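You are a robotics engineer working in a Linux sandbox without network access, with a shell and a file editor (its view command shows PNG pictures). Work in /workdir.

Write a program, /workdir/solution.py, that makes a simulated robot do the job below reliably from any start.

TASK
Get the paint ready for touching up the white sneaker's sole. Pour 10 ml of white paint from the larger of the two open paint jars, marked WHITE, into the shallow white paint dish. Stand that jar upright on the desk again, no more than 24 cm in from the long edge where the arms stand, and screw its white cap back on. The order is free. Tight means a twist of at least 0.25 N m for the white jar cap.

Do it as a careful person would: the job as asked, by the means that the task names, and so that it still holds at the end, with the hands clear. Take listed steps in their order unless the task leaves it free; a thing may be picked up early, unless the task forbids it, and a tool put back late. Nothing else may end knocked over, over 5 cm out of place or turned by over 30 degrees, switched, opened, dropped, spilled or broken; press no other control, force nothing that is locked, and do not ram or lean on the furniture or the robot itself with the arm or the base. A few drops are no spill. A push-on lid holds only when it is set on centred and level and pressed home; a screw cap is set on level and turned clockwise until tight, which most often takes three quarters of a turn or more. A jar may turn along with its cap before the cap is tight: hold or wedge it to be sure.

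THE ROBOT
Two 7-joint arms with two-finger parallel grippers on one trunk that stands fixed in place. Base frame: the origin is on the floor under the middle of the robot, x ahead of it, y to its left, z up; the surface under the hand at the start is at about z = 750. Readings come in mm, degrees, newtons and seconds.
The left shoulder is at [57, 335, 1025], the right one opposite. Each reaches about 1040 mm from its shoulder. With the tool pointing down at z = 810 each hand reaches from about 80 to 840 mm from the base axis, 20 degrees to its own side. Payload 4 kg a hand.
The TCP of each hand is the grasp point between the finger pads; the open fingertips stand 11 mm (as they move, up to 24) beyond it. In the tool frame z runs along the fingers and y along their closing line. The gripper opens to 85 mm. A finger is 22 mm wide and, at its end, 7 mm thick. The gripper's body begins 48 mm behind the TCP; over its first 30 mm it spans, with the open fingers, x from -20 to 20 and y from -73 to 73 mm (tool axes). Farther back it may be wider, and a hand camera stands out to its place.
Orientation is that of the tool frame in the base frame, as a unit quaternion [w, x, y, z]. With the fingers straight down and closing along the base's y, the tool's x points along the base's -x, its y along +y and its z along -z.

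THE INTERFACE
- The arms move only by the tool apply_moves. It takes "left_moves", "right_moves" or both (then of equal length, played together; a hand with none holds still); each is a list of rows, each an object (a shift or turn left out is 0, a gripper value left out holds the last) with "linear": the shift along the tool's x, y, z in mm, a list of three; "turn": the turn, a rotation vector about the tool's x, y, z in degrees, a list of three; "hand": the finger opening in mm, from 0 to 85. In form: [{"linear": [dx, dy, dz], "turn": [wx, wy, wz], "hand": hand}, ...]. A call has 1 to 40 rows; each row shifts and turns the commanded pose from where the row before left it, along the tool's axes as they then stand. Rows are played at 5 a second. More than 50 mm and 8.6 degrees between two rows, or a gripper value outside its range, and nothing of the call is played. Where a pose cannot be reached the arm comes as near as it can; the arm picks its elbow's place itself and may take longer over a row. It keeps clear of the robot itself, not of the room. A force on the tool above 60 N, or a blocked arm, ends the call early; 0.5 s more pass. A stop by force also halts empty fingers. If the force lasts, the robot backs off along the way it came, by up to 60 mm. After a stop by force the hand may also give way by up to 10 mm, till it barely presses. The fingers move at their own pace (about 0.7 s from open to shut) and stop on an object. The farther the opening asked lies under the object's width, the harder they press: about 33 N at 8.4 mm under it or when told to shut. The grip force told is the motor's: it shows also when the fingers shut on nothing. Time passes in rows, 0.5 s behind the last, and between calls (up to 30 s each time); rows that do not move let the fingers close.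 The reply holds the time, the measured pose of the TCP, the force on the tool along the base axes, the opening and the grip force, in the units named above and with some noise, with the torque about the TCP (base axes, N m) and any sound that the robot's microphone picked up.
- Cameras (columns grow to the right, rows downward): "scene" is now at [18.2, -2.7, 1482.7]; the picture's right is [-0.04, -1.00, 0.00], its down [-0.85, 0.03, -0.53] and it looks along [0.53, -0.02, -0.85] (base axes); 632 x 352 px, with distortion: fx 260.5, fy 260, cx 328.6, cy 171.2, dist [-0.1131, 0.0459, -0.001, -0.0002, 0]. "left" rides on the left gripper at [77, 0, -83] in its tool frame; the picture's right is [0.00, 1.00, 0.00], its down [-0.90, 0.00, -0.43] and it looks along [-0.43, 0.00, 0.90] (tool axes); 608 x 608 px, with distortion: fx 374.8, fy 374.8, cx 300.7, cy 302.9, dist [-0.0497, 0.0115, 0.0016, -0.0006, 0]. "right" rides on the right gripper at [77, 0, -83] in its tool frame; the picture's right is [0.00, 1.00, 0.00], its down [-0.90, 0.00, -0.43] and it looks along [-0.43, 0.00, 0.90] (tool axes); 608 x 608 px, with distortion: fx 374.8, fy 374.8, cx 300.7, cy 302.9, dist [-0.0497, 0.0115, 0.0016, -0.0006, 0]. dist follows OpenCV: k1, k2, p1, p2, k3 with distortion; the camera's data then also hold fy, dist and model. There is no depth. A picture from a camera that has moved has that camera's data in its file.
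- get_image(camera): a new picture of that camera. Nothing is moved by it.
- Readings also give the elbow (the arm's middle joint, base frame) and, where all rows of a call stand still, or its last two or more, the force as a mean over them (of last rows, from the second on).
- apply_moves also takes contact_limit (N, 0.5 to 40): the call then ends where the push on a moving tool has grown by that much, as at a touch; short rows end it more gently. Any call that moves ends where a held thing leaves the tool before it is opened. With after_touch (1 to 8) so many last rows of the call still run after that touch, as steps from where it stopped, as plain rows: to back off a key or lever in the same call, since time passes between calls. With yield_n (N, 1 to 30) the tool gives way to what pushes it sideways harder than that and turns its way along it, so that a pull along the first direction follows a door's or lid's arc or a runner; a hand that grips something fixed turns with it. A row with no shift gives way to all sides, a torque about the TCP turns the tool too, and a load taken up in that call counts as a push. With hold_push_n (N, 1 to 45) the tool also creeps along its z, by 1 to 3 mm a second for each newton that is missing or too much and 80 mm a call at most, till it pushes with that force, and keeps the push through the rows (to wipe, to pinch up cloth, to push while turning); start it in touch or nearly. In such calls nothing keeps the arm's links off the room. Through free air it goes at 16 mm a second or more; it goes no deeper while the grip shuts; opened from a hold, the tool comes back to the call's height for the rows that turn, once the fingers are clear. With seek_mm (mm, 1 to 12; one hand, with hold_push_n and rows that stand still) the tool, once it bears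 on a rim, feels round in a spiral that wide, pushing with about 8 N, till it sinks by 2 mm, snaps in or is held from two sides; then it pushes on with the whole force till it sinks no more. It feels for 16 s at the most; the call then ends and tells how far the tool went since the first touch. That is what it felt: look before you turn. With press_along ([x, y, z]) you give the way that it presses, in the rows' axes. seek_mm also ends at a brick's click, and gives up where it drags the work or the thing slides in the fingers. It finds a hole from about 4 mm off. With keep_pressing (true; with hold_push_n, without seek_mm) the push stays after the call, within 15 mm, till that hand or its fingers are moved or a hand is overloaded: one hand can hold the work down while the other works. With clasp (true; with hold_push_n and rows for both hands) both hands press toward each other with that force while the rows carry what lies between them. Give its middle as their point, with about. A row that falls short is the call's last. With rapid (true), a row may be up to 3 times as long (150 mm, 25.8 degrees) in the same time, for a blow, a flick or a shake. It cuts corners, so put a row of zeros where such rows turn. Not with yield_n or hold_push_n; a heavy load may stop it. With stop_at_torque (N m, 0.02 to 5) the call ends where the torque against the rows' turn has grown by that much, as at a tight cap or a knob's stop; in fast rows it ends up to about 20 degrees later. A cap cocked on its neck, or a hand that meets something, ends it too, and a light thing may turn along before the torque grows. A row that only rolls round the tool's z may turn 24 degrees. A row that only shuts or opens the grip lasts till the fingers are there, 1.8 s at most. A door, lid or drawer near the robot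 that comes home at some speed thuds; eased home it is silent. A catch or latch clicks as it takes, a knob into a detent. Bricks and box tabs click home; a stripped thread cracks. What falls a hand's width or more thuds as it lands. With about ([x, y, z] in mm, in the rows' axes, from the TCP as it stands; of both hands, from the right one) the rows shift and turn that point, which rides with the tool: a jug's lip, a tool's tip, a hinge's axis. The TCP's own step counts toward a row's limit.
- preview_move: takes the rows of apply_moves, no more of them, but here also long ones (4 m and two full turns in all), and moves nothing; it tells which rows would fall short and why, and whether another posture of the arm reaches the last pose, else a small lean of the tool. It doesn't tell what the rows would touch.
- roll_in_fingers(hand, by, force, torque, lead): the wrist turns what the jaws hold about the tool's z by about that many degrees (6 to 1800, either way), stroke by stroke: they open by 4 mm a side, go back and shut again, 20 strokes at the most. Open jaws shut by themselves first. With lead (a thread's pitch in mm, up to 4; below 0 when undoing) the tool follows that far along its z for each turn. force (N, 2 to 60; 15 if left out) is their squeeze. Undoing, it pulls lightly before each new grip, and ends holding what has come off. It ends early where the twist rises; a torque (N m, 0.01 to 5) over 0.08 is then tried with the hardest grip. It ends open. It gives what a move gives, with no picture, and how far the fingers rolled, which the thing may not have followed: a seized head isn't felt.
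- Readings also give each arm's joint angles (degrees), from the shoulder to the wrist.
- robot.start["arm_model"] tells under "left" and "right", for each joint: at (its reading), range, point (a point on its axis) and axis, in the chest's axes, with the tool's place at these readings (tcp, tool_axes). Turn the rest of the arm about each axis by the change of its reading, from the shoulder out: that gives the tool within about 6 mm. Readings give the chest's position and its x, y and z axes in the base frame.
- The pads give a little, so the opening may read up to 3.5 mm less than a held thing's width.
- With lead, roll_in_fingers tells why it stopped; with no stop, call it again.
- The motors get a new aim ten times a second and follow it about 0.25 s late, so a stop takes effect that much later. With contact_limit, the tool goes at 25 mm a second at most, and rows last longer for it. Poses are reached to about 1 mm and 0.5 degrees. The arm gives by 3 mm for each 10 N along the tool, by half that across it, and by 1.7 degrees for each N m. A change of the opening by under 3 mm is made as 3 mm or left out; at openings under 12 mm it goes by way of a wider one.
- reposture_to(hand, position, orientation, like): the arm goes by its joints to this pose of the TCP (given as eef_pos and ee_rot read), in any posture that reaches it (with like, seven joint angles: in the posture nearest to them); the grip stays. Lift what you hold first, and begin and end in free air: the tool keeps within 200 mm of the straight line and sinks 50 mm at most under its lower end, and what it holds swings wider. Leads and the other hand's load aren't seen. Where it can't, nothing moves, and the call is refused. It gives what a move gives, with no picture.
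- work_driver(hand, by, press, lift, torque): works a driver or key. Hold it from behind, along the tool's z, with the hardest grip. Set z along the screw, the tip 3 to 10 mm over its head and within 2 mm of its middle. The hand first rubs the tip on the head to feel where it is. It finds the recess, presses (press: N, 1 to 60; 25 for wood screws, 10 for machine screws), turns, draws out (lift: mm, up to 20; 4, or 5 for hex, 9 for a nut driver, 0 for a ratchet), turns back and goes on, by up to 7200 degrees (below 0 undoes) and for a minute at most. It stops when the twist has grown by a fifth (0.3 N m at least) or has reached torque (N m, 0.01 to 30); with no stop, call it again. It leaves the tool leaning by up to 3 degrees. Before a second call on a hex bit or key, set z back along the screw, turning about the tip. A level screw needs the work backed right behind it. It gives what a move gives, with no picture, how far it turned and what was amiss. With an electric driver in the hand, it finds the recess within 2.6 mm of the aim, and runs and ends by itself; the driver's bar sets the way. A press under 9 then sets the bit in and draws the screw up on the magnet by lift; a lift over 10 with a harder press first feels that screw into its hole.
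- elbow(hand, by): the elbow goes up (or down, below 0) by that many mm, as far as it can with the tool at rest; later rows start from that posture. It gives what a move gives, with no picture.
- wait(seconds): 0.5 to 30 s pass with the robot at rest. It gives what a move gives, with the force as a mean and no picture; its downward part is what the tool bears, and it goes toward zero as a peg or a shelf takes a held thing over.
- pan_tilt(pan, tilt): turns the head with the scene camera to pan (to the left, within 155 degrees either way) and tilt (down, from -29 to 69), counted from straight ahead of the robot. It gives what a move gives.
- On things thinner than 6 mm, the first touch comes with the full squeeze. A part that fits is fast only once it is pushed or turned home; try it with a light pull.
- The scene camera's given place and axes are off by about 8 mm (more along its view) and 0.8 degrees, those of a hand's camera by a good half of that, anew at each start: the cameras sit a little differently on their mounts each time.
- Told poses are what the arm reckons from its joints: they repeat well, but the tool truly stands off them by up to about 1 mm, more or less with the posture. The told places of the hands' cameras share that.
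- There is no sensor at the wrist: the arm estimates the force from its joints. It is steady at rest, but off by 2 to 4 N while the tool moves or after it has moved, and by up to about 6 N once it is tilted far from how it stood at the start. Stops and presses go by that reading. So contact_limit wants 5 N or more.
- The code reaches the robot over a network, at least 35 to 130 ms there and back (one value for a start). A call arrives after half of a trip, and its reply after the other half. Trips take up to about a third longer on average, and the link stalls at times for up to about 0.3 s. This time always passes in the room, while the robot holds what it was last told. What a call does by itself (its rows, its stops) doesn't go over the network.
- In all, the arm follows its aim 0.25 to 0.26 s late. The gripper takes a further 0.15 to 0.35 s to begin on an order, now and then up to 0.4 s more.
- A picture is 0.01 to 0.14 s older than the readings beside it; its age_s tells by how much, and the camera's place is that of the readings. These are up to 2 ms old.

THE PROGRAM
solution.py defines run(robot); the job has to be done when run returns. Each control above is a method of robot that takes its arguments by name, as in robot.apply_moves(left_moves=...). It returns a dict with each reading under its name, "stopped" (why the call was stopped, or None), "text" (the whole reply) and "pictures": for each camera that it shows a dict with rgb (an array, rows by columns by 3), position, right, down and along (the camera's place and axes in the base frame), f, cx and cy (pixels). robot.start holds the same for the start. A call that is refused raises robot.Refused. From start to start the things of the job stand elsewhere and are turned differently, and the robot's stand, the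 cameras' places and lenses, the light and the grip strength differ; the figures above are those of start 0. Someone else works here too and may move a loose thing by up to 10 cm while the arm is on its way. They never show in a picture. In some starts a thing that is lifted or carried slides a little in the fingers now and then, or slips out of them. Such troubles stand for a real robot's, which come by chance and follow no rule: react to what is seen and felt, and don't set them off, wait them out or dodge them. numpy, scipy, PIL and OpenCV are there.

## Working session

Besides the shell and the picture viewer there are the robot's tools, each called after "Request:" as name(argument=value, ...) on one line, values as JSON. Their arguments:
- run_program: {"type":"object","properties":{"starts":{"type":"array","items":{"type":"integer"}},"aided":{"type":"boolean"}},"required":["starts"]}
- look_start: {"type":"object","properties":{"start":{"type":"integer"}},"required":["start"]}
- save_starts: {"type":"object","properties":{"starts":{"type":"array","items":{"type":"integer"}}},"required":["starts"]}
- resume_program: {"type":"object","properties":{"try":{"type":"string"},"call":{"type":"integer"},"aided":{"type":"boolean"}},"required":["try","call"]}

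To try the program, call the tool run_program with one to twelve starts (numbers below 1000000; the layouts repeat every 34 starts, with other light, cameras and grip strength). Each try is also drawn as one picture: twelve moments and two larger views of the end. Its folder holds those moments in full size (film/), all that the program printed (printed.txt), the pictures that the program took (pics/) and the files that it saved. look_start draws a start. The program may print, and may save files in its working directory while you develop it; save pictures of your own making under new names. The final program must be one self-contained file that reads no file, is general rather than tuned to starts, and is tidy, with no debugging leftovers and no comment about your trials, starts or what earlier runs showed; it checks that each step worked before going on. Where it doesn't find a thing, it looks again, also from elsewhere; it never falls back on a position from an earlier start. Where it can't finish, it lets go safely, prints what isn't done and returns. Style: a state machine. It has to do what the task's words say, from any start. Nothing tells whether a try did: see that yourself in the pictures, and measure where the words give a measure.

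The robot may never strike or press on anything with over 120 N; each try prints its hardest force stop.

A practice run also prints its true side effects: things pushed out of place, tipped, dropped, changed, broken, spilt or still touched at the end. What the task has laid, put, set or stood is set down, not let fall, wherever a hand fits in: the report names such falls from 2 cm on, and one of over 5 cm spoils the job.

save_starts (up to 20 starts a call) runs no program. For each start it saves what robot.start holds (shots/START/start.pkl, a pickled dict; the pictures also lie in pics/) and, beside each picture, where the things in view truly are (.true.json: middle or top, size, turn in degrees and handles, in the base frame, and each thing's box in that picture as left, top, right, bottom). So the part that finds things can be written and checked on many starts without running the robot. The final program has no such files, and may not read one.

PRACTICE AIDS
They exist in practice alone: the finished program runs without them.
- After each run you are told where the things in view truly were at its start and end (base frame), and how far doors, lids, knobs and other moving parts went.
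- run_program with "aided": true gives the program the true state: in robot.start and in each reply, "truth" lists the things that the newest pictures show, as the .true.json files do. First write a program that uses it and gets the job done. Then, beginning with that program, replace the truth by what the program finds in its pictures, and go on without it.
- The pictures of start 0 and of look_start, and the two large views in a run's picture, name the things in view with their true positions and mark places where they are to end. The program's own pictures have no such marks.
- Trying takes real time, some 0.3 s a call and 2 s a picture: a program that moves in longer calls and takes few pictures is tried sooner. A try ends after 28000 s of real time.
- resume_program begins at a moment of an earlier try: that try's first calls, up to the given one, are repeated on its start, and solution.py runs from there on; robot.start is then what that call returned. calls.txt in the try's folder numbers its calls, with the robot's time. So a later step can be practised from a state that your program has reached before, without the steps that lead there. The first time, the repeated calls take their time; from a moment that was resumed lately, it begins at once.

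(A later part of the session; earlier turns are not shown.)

View /workdir/runs/013_start33/film.png

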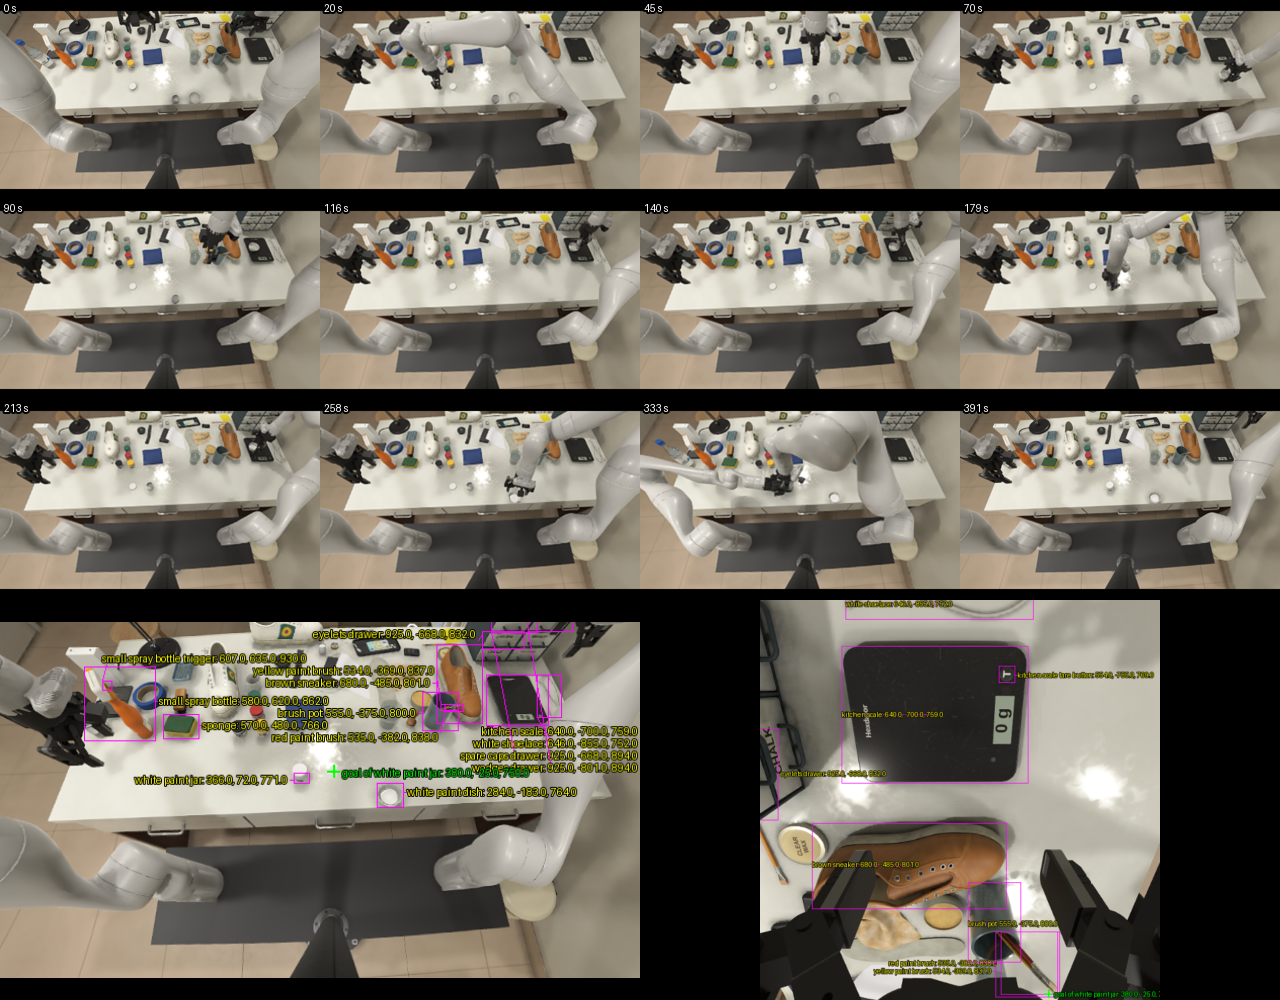

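```bash
cd /workdir; cat build.sh; wc -l src/*; cat src/10_head.py src/20_motion.py
```

```text
#!/bin/sh
cd /workdir
if [ "$1" = dev ]; then cat src/*.py dev/harness.py > solution.py; else cat src/*.py > solution.py; fi
python3 -c "import ast,sys; exec(open('solution.py').read())" && python3 -m pyflakes solution.py 2>/dev/null; wc -l solution.py
   53 src/10_head.py
  320 src/20_motion.py
  138 src/30_vision.py
   91 src/35_display.py
  492 src/40_job.py
 1094 total
"""Pour 10 ml of white paint into the dish, stand the jar on the desk and cap it.

The dish is put on the kitchen scale, the paint is measured by the weight on the
scale's display, and the dish goes back to its place. The right hand does the
looking, carrying, pouring and screwing; the left hand holds the jar while the
cap is turned.

Lengths are in mm, angles in degrees, places in the robot's base frame.
"""
import collections
import enum
import functools
import itertools
from typing import NamedTuple

import cv2
import numpy as np
from scipy import ndimage, optimize, sparse
from scipy.sparse.csgraph import dijkstra
from scipy.spatial.transform import Rotation

UP = np.array([0.0, 0.0, 1.0])
DESK = 750.0            # height of the desk top
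STRIP = 240.0           # depth of the bare strip along the desk's near edge
CLUTTER = 180.0         # how tall the things behind the strip may be
TRAVEL = DESK + 200.0   # an empty hand crosses the desk at this height
SCALE = DESK + 18.0     # height of the scale's platform
LIFT = 18.0             # things are carried this far above what they stand on
SPAN = 705.0            # the wrist stays this near to the shoulder
DOSE = 12.5             # grams in 10 ml of acrylic paint


class Kind(NamedTuple):
    """A round white thing, and how it is seen and held."""
    name: str
    radius: float
    height: float
    edges: tuple    # (radius, weight) of the brightness steps seen on its top
    score: float    # least match with these edges
    opening: float  # finger opening on the way to it
    tips: float     # height of the shut fingertips over its foot
    pitches: tuple  # tool pitches at which it may be held, the best first


JAR = Kind('jar', 21.0, 42.0, ((18.0, 0.7), (20.0, -0.3)), 0.4, 64.0, 6.0, (105,))
DISH = Kind('dish', 36.0, 29.0, ((33.6, 0.5), (35.8, -0.5)), 0.4, 85.0, 7.0,
            (90, 80, 100, 70, 110))
CAP = Kind('cap', 22.0, 12.0, ((21.4, -1.0),), 0.45, 64.0, 6.5, (90,))
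LID = CAP._replace(name='cap on the jar', height=46.0, tips=40.5)


class Trouble(Exception):
    """A step did not work."""


# ---------------------------------------------------------------- moving

def toward(heading):
    """Level unit vector(s) of a heading, counted from the base's x."""
    angle = np.radians(heading)
    return np.stack([np.cos(angle), np.sin(angle), 0.0 * angle], -1)


def tool_axes(heading, pitch):
    """Tool frame(s), as columns, with the fingers `pitch` below `heading`."""
    ahead, angle = toward(heading), np.radians(pitch)
    along = ahead * np.cos(angle) - UP * np.sin(angle)
    front = ahead * np.sin(angle) + UP * np.cos(angle)
    return np.stack([front, np.cross(along, front), along], -1)


def nearest_turn(angle, near):
    """`angle`, give or take full turns, as near as can be to `near`."""
    return near + (angle - near + 180.0) % 360.0 - 180.0


def apart(a, b):
    """Level distance between points."""
    return np.linalg.norm((np.asarray(a) - b)[..., :2], axis=-1)


def tip_reach(opening):
    """How far the fingertips stand beyond the TCP."""
    return np.interp(opening, (0, 41, 52, 62, 70, 85), (24.5, 22.4, 20.7, 18.5, 16.3, 11))


class Pose(NamedTuple):
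    """A tool pose whose closing line is level. Headings are not wrapped."""
    at: np.ndarray
    heading: float
    pitch: float

    @property
    def axes(self):
        return tool_axes(self.heading, self.pitch)

    def shifted(self, by):
        return self._replace(at=self.at + by)

    def at_height(self, z):
        return self.shifted((z - self.at[2]) * UP)

    def bringing(self, point, place):
        """This orientation, with the tool-frame `point` at `place`."""
        return self._replace(at=place - self.axes @ point)


class Rig:
    """The robot and its newest readings."""

    def __init__(self, robot):
        self.robot = robot
        self.readings = robot.start

    def call(self, control, **arguments):
        try:
            self.readings = getattr(self.robot, control)(**arguments)
        except self.robot.Refused as refusal:
            raise Trouble(f'{control} was refused: {refusal}') from refusal
        return self.readings['stopped']

    def picture(self, camera):
        return self.robot.get_image(camera=camera)['pictures'][camera]


class Arm:
    """One arm, moved through poses."""

    def __init__(self, rig, side):
        self.rig, self.side = rig, side
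        model = rig.robot.start['arm_model'][side]
        joints = np.array(model['point'])[[1, 3, 5]]
        self.shoulder = joints[0] + rig.readings['chest position']
        links = np.diff(np.vstack([joints, model['tcp']]), axis=0)
        self.upper, self.fore, self.hand = np.linalg.norm(links, axis=1)
        self.watched = self.width = None

    def read(self, name):
        return np.array(self.rig.readings[f'{self.side}_{name}'], float)

    @property
    def opening(self):
        return float(self.read('gripper_width'))

    @property
    def axes(self):
        return Rotation.from_quat(np.roll(self.read('ee_rot'), -1)).as_matrix()

    @property
    def pose(self):
        _, closing, along = self.axes.T
        at = self.read('eef_pos')
        roll = self.read('joint angles')[6] * (1.0 if self.side == 'right' else -1.0)
        heading = self.unwound(np.degrees(np.arctan2(closing[0], -closing[1])), at, roll)
        return Pose(at, heading, np.degrees(np.arctan2(-along[2], along @ toward(heading))))

    def unwound(self, heading, at, roll=10.0):
        """`heading`, counted as the wrist reaches it from `roll` without passing its stop."""
        out = at - self.shoulder
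        return nearest_turn(heading, np.degrees(np.arctan2(out[1], out[0])) + roll)

    def play(self, rows, **options):
        """Play rows. The fingers stay put on a held thing unless it moves between them."""
        stopped = self.rig.call('apply_moves', **{f'{self.side}_moves': rows}, **options)
        if self.watched and abs(self.opening - self.width) > 0.45:
            raise Trouble(f'the {self.watched.name} slipped in the fingers')
        return stopped

    def rows(self, poses, step, turn, opening):
        """Rows that lead from the measured pose through `poses`, at an even pace."""
        way = np.array([[*pose.at, pose.heading, pose.pitch] for pose in (self.pose, *poses)])
        legs = np.diff(way, axis=0)
        lengths = np.maximum(np.linalg.norm(legs[:, :3], axis=1) / step,
                             np.linalg.norm(legs[:, 3:], axis=1) / turn)
        marks = np.r_[0.0, np.cumsum(lengths + 1e-6)]
        at, axes, rows = way[0, :3], self.axes, []
        for mark in np.linspace(0.0, marks[-1], int(np.ceil(marks[-1])) + 1)[1:]:
            *place, heading, pitch = (np.interp(mark, marks, column) for column in way.T)
            aim = tool_axes(heading, pitch)
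            row = {'linear': (axes.T @ (place - at)).tolist(),
                   'turn': Rotation.from_matrix(axes.T @ aim).as_rotvec(degrees=True).tolist()}
            if opening is not None:
                row['hand'] = opening
            rows.append(row)
            at, axes = np.array(place), aim
        return rows

    def push(self, *poses, step=45.0, turn=8.0, opening=None, still=0, **options):
        """Move through `poses`; tell why the robot stopped early, if it did."""
        rows = self.rows(poses, step, turn, opening) + [{}] * still
        for part in np.array_split(rows, -(-len(rows) // 36)):
            stopped = self.play(list(part), **options)
            if stopped:
                return stopped
        return None

    def move(self, *poses, **pace):
        """Move through `poses` in free air, and check the arrival."""
        stopped = self.push(*poses, **pace)
        goal, now = poses[-1], self.pose
        miss = np.linalg.norm(goal.at - now.at)
        twist = Rotation.from_matrix(goal.axes.T @ self.axes).magnitude()
        if stopped or miss > 12.0 or np.degrees(twist) > 4.0:
            raise Trouble(f'the {self.side} hand did not arrive ({stopped or "out of reach"})')

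    def settle(self, goal, within=0.6):
        """Take out what is left of the error at `goal`."""
        for _ in range(2):
            twist = np.degrees(Rotation.from_matrix(goal.axes.T @ self.axes).magnitude())
            if np.linalg.norm(goal.at - self.pose.at) <= within and twist <= 0.5:
                return
            self.move(goal)

    def within_reach(self, pose):
        """`pose`, drawn toward the shoulder if the arm would have to stretch for it."""
        wrist = pose.at - self.hand * pose.axes[:, 2] - self.shoulder
        most = np.sqrt(SPAN ** 2 - wrist[2] ** 2)
        return pose.shifted(wrist * (1.0, 1.0, 0.0) * min(0.0, most / apart(wrist, 0.0) - 1.0))

    def travel(self, goal, **pace):
        """Go to `goal` over the top of everything on the desk."""
        here = self.pose
        goal = goal._replace(heading=self.unwound(goal.heading, goal.at))
        if apart(here.at, goal.at) < 25.0 and abs(here.heading - goal.heading) < 10.0:
            self.move(goal, **pace)
        else:
            self.move(*(self.within_reach(end.at_height(max(TRAVEL, end.at[2])))
                        for end in (here, goal)), goal, **pace)

    def reposture(self, goal, like):
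        turn = Rotation.from_matrix(goal.axes).as_quat()
        self.rig.call('reposture_to', hand=self.side, position=goal.at.tolist(),
                      orientation=np.roll(turn, 1).tolist(), like=list(like))

    def pause(self, rows):
        self.play([{}] * rows)

    def grasp(self, kind):
        """Shut the fingers on `kind`, and check that they have it."""
        self.play([{'hand': 0.0}])
        if not self.has(kind):
            raise Trouble(f'the {self.side} fingers did not shut on the {kind.name}')

    def watch(self, kind):
        """From now on, check after each move that `kind` sits in the fingers as it does."""
        self.watched, self.width = kind, self.opening

    def open(self, opening):
        self.watch(None)
        self.play([{'hand': opening}])

    def has(self, kind):
        """Whether the fingers squeeze something as wide as `kind`."""
        return -5.0 < self.opening - 2 * kind.radius < 3.0 and self.read('grasp_force') > 8.0


# ---------------------------------------------------------------- planning

class Planner:
    """Chooses grips and low carrying routes that suit the arm and touch nothing."""

    def __init__(self, arm, edge):
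        self.arm, self.edge = arm, edge
        self.lane = np.inf      # y of the free lane that leads to the scale

    @staticmethod
    def hand_spheres(opening):
        """Spheres (x, y, z, radius) in the tool frame that enclose the hand."""
        half = opening / 2
        side = [(half + 3, tip_reach(opening) - 9, 12), (half + 8, -8, 14),
                (half + 20, -32, 16), (57, -66, 17)]
        fingers = [(0, sign * y, z, radius) for y, z, radius in side for sign in (-1, 1)]
        body = [(0, 0, -100, 42), (-54, 0, -105, 24), (-10, 0, -145, 55), (0, 0, -200, 48),
                (85, 0, -100, 24)]
        return np.array(fingers + body, float)

    def strain(self, at, axes):
        """How near the arm is to its stops and to a stretched wrist."""
        arm = self.arm
        reach = at - arm.hand * axes[..., 2] - arm.shoulder
        span = np.linalg.norm(reach, axis=-1, keepdims=True)
        out = reach / span
        aside = np.cross(out, UP)
        aside /= np.linalg.norm(aside, axis=-1, keepdims=True)
        along = (arm.upper ** 2 - arm.fore ** 2 + span ** 2) / (2 * span)
        bow = np.sqrt(np.maximum(arm.upper ** 2 - along ** 2, 0.0))
        elbow = along * out + bow * (0.99 * np.cross(aside, out) + 0.14 * aside)
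        x, y, z = np.einsum('...ij,...i->j...', axes, reach - elbow)
        roll = np.degrees(np.abs(np.arctan2(y, x)))
        bend = np.degrees(np.arctan2(np.hypot(x, y), z))
        return (np.maximum(0.0, 285.0 - span[..., 0]) ** 2 / 40.0
                + np.maximum(0.0, span[..., 0] + 20.0 - SPAN) ** 2 / 20.0
                + np.maximum(0.0, roll - 135.0) ** 2 / 15.0
                + np.maximum(0.0, 25.0 - bend) ** 2 / 10.0)

    def cost(self, at, heading, pitch, spheres, things):
        """Cost of tool pose(s); `things` are (kind, top centre) to keep off."""
        axes = tool_axes(heading, pitch)
        centres = at[..., None, :] + np.einsum('...ij,kj->...ki', axes, spheres[:, :3])
        radii = spheres[:, 3]
        height = centres[..., 2] - radii - DESK
        # Tall things behind the strip may lean out over it.
        over = centres[..., 0] + radii - (self.edge + STRIP + 8.0 - 0.25 * height)
        free = (height > CLUTTER) | (np.abs(centres[..., 1] - self.lane) + radii < 140.0)
        cost = np.where(free, 0.0, np.maximum(over, 0.0)).max(-1)
        for kind, top in things:
            gap = np.hypot(np.maximum(apart(centres, top) - kind.radius, 0.0),
                           np.maximum(centres[..., 2] - top[2], 0.0)) - radii
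            cost = cost + np.maximum(0.0, 22.0 - gap.min(-1)) ** 2 / 4.0
        return cost + self.strain(at, axes)

    def grips(self, kind, top, things, pitch):
        """(cost, pose) of each way round to hold `kind` at `top`."""
        spheres = self.hand_spheres(kind.opening)
        poses = [grip_pose(kind, top, self.arm.unwound(heading, top), pitch)
                 for heading in range(0, 360, 15)]
        return [(self.cost(*pose, spheres, things), pose) for pose in poses]

    def grip_for(self, kind, top, things, heading):
        """The best pose for holding `kind` at `top`, turned little from `heading`."""
        return min(self.grips(kind, top, things, kind.pitches[0]),
                   key=lambda grip: grip[0] + 0.03 * abs(grip[1].heading - heading))[1]

    def transfer(self, kind, top, place, things, turn=None):
        """The best poses for taking `kind` at `top` and leaving it at `place`, after `turn`."""
        choices = []
        for rank, pitch in enumerate(kind.pitches):
            ends = (self.grips(kind, end, things, pitch) for end in (top, place))
            for (taking, take), (leaving, leave) in itertools.product(*ends):
                turned = leave.heading - take.heading
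                amiss = 0.0 if turn is None else abs(nearest_turn(turned - turn, 0.0))
                cost = taking + leaving + 3.0 * rank + 0.03 * abs(turned) + amiss ** 2 / 20.0
                choices.append((cost, take, leave))
        return min(choices, key=lambda choice: choice[0])[1:]

    def route(self, start, goal, kind, things):
        """Poses that carry `kind` level along the strip, at the height of `start`."""
        ends = np.array([[*pose.at[:2], pose.heading] for pose in (start, goal)])
        spacing = np.array([20.0, 25.0, 15.0])
        low = [self.edge + 30.0, ends[:, 1].min() - 100.0, -195.0]
        high = [self.edge + STRIP + 11.0, ends[:, 1].max() + 150.0, 255.0]
        grid = np.stack(np.meshgrid(*map(np.arange, low, high, spacing), indexing='ij'), -1)
        load = [(0.0, 0.0, tip_reach(2 * kind.radius) - kind.radius / 2, kind.radius + 4)]
        spheres = np.vstack([self.hand_spheres(2 * kind.radius), load])
        nodes = grid.reshape(-1, 3)
        at = np.c_[nodes[:, :2], np.full(len(nodes), start.at[2])]
        cost = self.cost(at, nodes[:, 2], start.pitch, spheres, things)
        index = np.arange(len(nodes)).reshape(grid.shape[:3])
        links = []
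        for step in itertools.product((-1, 0, 1), repeat=3):
            if step > (0, 0, 0):
                a, b = (index[tuple(slice(max(0, way * s), n + min(0, way * s))
                                    for s, n in zip(step, index.shape))].ravel()
                        for way in (-1, 1))
                length = np.linalg.norm(step * spacing * (1.0, 1.0, 2.0))
                links.append((length * (1.0 + (cost[a] + cost[b]) / 8.0), a, b))
        weights, a, b = map(np.concatenate, zip(*links))
        first, last = (np.linalg.norm((nodes - end) / spacing, axis=1).argmin() for end in ends)
        graph = sparse.coo_matrix((weights, (a, b)), shape=(len(nodes),) * 2)
        _, before = dijkstra(graph, directed=False, indices=last, return_predecessors=True)
        path = [first]
        while path[-1] != last:
            path.append(before[path[-1]])
        way = np.vstack([ends[:1], nodes[path[1:-1]], ends[1:]])
        way[1:-1] = (way[:-2] + 2 * way[1:-1] + way[2:]) / 4
        return [Pose(np.array([x, y, start.at[2]]), heading, start.pitch)
                for x, y, heading in way]


def grip_pose(kind, top, heading, pitch):
    """The pose in which the fingers shut on `kind`, whose top centre is at `top`."""
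    height = kind.tips + tip_reach(2 * kind.radius) * np.sin(np.radians(pitch))
    return Pose(top + (height - kind.height) * UP, heading, pitch)
```

```bash
cd /workdir; cat src/30_vision.py src/35_display.py
```

```text
# ---------------------------------------------------------------- seeing

def sheet(centre, half, step, heading=0.0):
    """Level grid of points around `centre`, whose rows follow each other along `heading`."""
    a, b = (np.arange(-round(h / step), round(h / step) + 1) * step for h in half)
    return centre + a[:, None, None] * toward(heading) + b[None, :, None] * toward(heading + 90.0)


class View:
    """A picture. `mount` corrects the camera's told place (3 shifts, 3 turns)."""

    def __init__(self, picture, mount):
        self.picture = picture
        told = np.array([picture[axis] for axis in ('right', 'down', 'along')], float)
        self.position = picture['position'] + mount[:3] @ told
        self.axes = Rotation.from_rotvec(mount[3:], degrees=True).as_matrix() @ told

    def rgb(self):
        return np.asarray(self.picture['rgb'], np.float32)

    def shade(self):
        """Logarithm of the brightness, whose steps hardly depend on the light."""
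        return cv2.GaussianBlur(np.log(self.rgb.mean(2) + 10.0), (0, 0), 0.6)

    def local(self, points):
        return (points - self.position) @ self.axes.T

    def sample(self, image, points):
        """What `image` shows at a grid of points; NaN outside the picture."""
        lens, local = self.picture, self.local(points)
        x, y = (np.clip(local[..., i] / np.maximum(local[..., 2], 1.0), -1.5, 1.5) for i in (0, 1))
        k1, k2, p1, p2, k3 = lens['dist']
        r2 = x * x + y * y
        gain = 1.0 + r2 * (k1 + r2 * (k2 + r2 * k3))
        u = lens['f'] * (x * gain + 2 * p1 * x * y + p2 * (r2 + 2 * x * x)) + lens['cx']
        v = lens['fy'] * (y * gain + 2 * p2 * x * y + p1 * (r2 + 2 * y * y)) + lens['cy']
        return cv2.remap(image, u.astype(np.float32), v.astype(np.float32), cv2.INTER_LINEAR,
                         borderValue=(np.nan,) * 3)

    def cast(self, points, height):
        """Where the lines of sight through `points` pass `height`."""
        rays = points - self.position
        return self.position + rays * (height - self.position[2]) / rays[..., 2:]


def rim_scores(view, kind, centre, half):
    """How well each point within `half` of `centre` does as the top centre of `kind`."""
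    rim = int(kind.radius) + 4
    points = sheet(centre, np.add(half, rim), 1.0)
    slope = np.nan_to_num(np.gradient(cv2.GaussianBlur(view.sample(view.shade, points), (3, 3), 0.6)))
    slope /= np.sqrt((slope ** 2).sum(0) + 0.012 ** 2)
    offsets = np.mgrid[-rim:rim + 1, -rim:rim + 1]
    distance = np.hypot(*offsets) + 1e-6
    bands = [np.exp(-0.5 * ((distance - radius) / 0.6) ** 2) for radius, _ in kind.edges]
    ring = sum(weight * band / band.sum() for band, (_, weight) in zip(bands, kind.edges))
    scores = sum(cv2.filter2D(s, -1, ring * o / distance) for s, o in zip(slope, offsets))
    if kind.edges[0][1] < 0:    # a bright closed top is plain inside its edge
        inside = distance < kind.radius - 4.0
        scores -= 0.8 * cv2.filter2D((slope ** 2).sum(0), -1, inside / inside.sum())
    return scores[rim:-rim, rim:-rim], points[rim:-rim, rim:-rim]


def is_white(view, kind, top):
    """Whether the thing at `top` is bright and has the colour of the desk around it."""
    inner, around = (np.nanmedian(view.sample(view.rgb, sheet(top, (h, h), h / 10)), (0, 1))
                     for h in (0.7 * kind.radius, 90.0))
    ratio = np.log((inner + 10.0) / (around + 10.0))
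    return np.ptp(ratio) < 0.2 and ratio.mean() > -1.0


def spot(view, kind, centre, half, level=DESK):
    """(score, top centre) of the best `kind` standing within `half` of `centre`, or None."""
    centre = np.array([*centre[:2], level + kind.height])
    scores, points = rim_scores(view, kind, centre, half)
    while scores.max() >= kind.score:
        best = np.unravel_index(scores.argmax(), scores.shape)
        if is_white(view, kind, points[best]):
            return scores[best], points[best]
        scores[apart(points, points[best]) < kind.radius] = -1.0
    return None


def fit_rim(view, kind, top, shifts=np.eye(3)[:2]):
    """Refine the top centre of `kind` along the directions `shifts`."""
    radius = np.mean([radius for radius, _ in kind.edges])
    spokes = toward(np.arange(0.0, 360.0, 4.0))

    def misses(change):
        centre = top + change @ shifts
        miss = apart(view.cast(rim, centre[2]), centre) - radius
        return np.r_[weights * miss, 0.01 * change]

    for reach in (2.5, 1.5, 1.0):
        tries = np.linspace(-reach, reach, 41)
        response = 0.0
        for edge, weight in kind.edges:
            inner, outer = (view.sample(view.shade, top + (edge + tries + side)[:, None, None] * spokes)
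                            for side in (-0.5, 0.5))
            step = np.nan_to_num(outer - inner)
            response = response + weight * np.sign(step) * np.log1p(np.abs(step) / 0.03)
        rim = top + (radius + tries[response.argmax(0)])[:, None] * spokes
        weights = np.clip(response.max(0) / 0.5, 0.0, 1.0)
        fit = optimize.least_squares(misses, np.zeros(len(shifts)), loss='cauchy', f_scale=0.3)
        top = top + fit.x @ shifts
    return top


def calibrate(sightings, height):
    """Camera mount, the thing's place and the worst miss, from (view, seen top) pairs."""
    def misses(unknown):
        top = np.array([*unknown[6:], height])
        rows = []
        for view, seen in sightings:
            seen = view.local(seen)
            ray = seen / np.linalg.norm(seen)
            miss = View(view.picture, unknown[:6]).local(top) - seen
            rows.append(miss - ray * (miss @ ray) * (1.0 - min(1.0, (120.0 / seen[2]) ** 2)))
        return np.r_[np.ravel(rows), unknown[:6] / (8.0, 8.0, 10.0, 1.0, 1.0, 1.0)]

    fit = optimize.least_squares(misses, np.r_[np.zeros(6), sightings[-1][1][:2]])
    return fit.x[:6], np.array([*fit.x[6:], height]), np.abs(fit.fun[:-6]).max()


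def find_edge(views):
    """Where, along x, the bright desk begins."""
    rows = []
    for view in views:
        points = sheet(np.array([250.0, view.position[1], DESK]), (110, 220), 1.0)
        shade = view.sample(view.shade, points)
        rows.append(np.nan_to_num(np.minimum(shade[4:] - shade[:-4], 0.5)).mean(1))
    steps = np.mean(rows, 0)
    if steps.max() < 0.15:
        return None
    return np.average(points[2:-2, 0, 0], weights=steps > 0.8 * steps.max())


# ---------------------------------------------------------------- reading the scale

# The display's type, one mark to the millimetre: the ten digits and "g".
TYPE = """
...#####.... ....####.... ...#####.... ...#####.... ......####..
..#######... ...#####.... ..########.. ..########.. .....#####..
..###..###.. .#######.... .####..###.. .####..###.. .....#####..
.###....###. .##..###.... .###....###. .###...####. ....######..
.###....###. .....###.... ........###. ........###. ...###.###..
.###....###. .....###.... .......####. .......###.. ...##..###..
.###....###. .....###.... .......###.. ....#####... ..###..###..
.###....###. .....###.... .....####... ....#####... .###...###..
.###....###. .....###.... ....####.... ....######.. .##....###..
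.###....###. .....###.... ...####..... .......####. ###....###..
.###....###. .....###.... ..####...... ........###. ############
.###....###. .....###.... .####....... ###.....###. ############
..###..###.. .....###.... .####....... .###...####. .......###..
..########.. .##########. .##########. .#########.. .......###..
...######... .##########. .##########. ..#######... .......###..

.#########.. ....#####... .##########. ...######... ...#####.... ............
.#########.. ..########.. .##########. ..########.. ..#######... ............
.###........ ..###..###.. .####.#####. .###...####. .####.####.. ............
.###........ .###....#... .......###.. .###....###. .###...####. ....##......
.###........ .###........ .......###.. .###....###. .###....###. ..##########
.###.###.... .###........ ......###... .###...###.. .###....###. ..####.#####
.#########.. .#########.. ......##.... ..#######... .###....###. .###....####
.##########. .#########.. .....###.... ..#######... .####..####. .###.....###
..#.....###. .###...####. ....###..... .####..###.. ..#########. .###.....###
........###. .###....###. ....###..... .###....###. ...####.###. .###.....###
........###. .###....###. ....###..... ###.....###. ........###. .###.....###
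.##.....###. .###....###. ...###...... ####....###. ........##.. .###....####
.###...####. .####..####. ...###...... .###....###. .###...###.. .####...####
.#########.. ..########.. ...###...... .#########.. .########... ..##########
...######... ...######... ...###...... ..#######... ..######.... ...####..###
............ ............ ............ ............ ............ .........###
............ ............ ............ ............ ............ ...#....###.
............ ............ ............ ............ ............ ..###..####.
............ ............ ............ ............ ............ ..########..
............ ............ ............ ............ ............ .....###....
"""


def glyphs():
    """The pictures of TYPE, dark on light, at two pixels to the millimetre."""
    pictures = []
    for block in TYPE.strip().split('\n\n'):
        for lines in zip(*map(str.split, block.splitlines())):
            light = np.ones((21, 12), np.float32)
            light[1:1 + len(lines)] = [[mark == '.' for mark in line] for line in lines]
            pictures.append(cv2.GaussianBlur(light.repeat(2, 0).repeat(2, 1), (0, 0), 1.0))
    return pictures


GLYPHS = glyphs()


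class Display(NamedTuple):
    """The scale's display: its middle, the heading of its type's top, and what it shows."""
    at: np.ndarray
    heading: float
    grams: int

    @property
    def axes(self):
        """The directions behind the display and to its left."""
        return toward(self.heading + np.array([0.0, 90.0]))


def read_display(view, near, half, headings):
    """The Display within `half` of `near`, or None if none can be read."""
    grey, best = view.rgb.mean(2), (1.4, None)
    for heading in headings:
        points = sheet(near, np.add(half, (11, 21)), 0.5, heading + 180.0)
        patch = cv2.GaussianBlur(np.nan_to_num(view.sample(grey, points)), (0, 0), 0.7)
        *digits, unit = (cv2.matchTemplate(patch, glyph, cv2.TM_CCOEFF_NORMED) for glyph in GLYPHS)
        digits = ndimage.maximum_filter(digits, (1, 3, 3))
        total = unit[:, 60:] + digits.max(0)[:, 24:-36]
        row, column = np.unravel_index(total.argmax(), total.shape)
        if total[row, column] <= best[0]:
            continue
        tens, ones = digits[:, row, column], digits[:, row, column + 24]
        contrast = [patch[row + 4:row + 32, c + 2:c + 22].std() for c in (column, column + 24)]
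        middle = points[row + 21, column + 42]
        if contrast[0] < 0.3 * contrast[1]:
            best = total[row, column], Display(points[row + 21, column + 54], heading, ones.argmax())
        elif min(tens.max(), ones.max()) > 0.7:
            best = total[row, column], Display(middle, heading, 10 * tens.argmax() + ones.argmax())
    return best[1]
```

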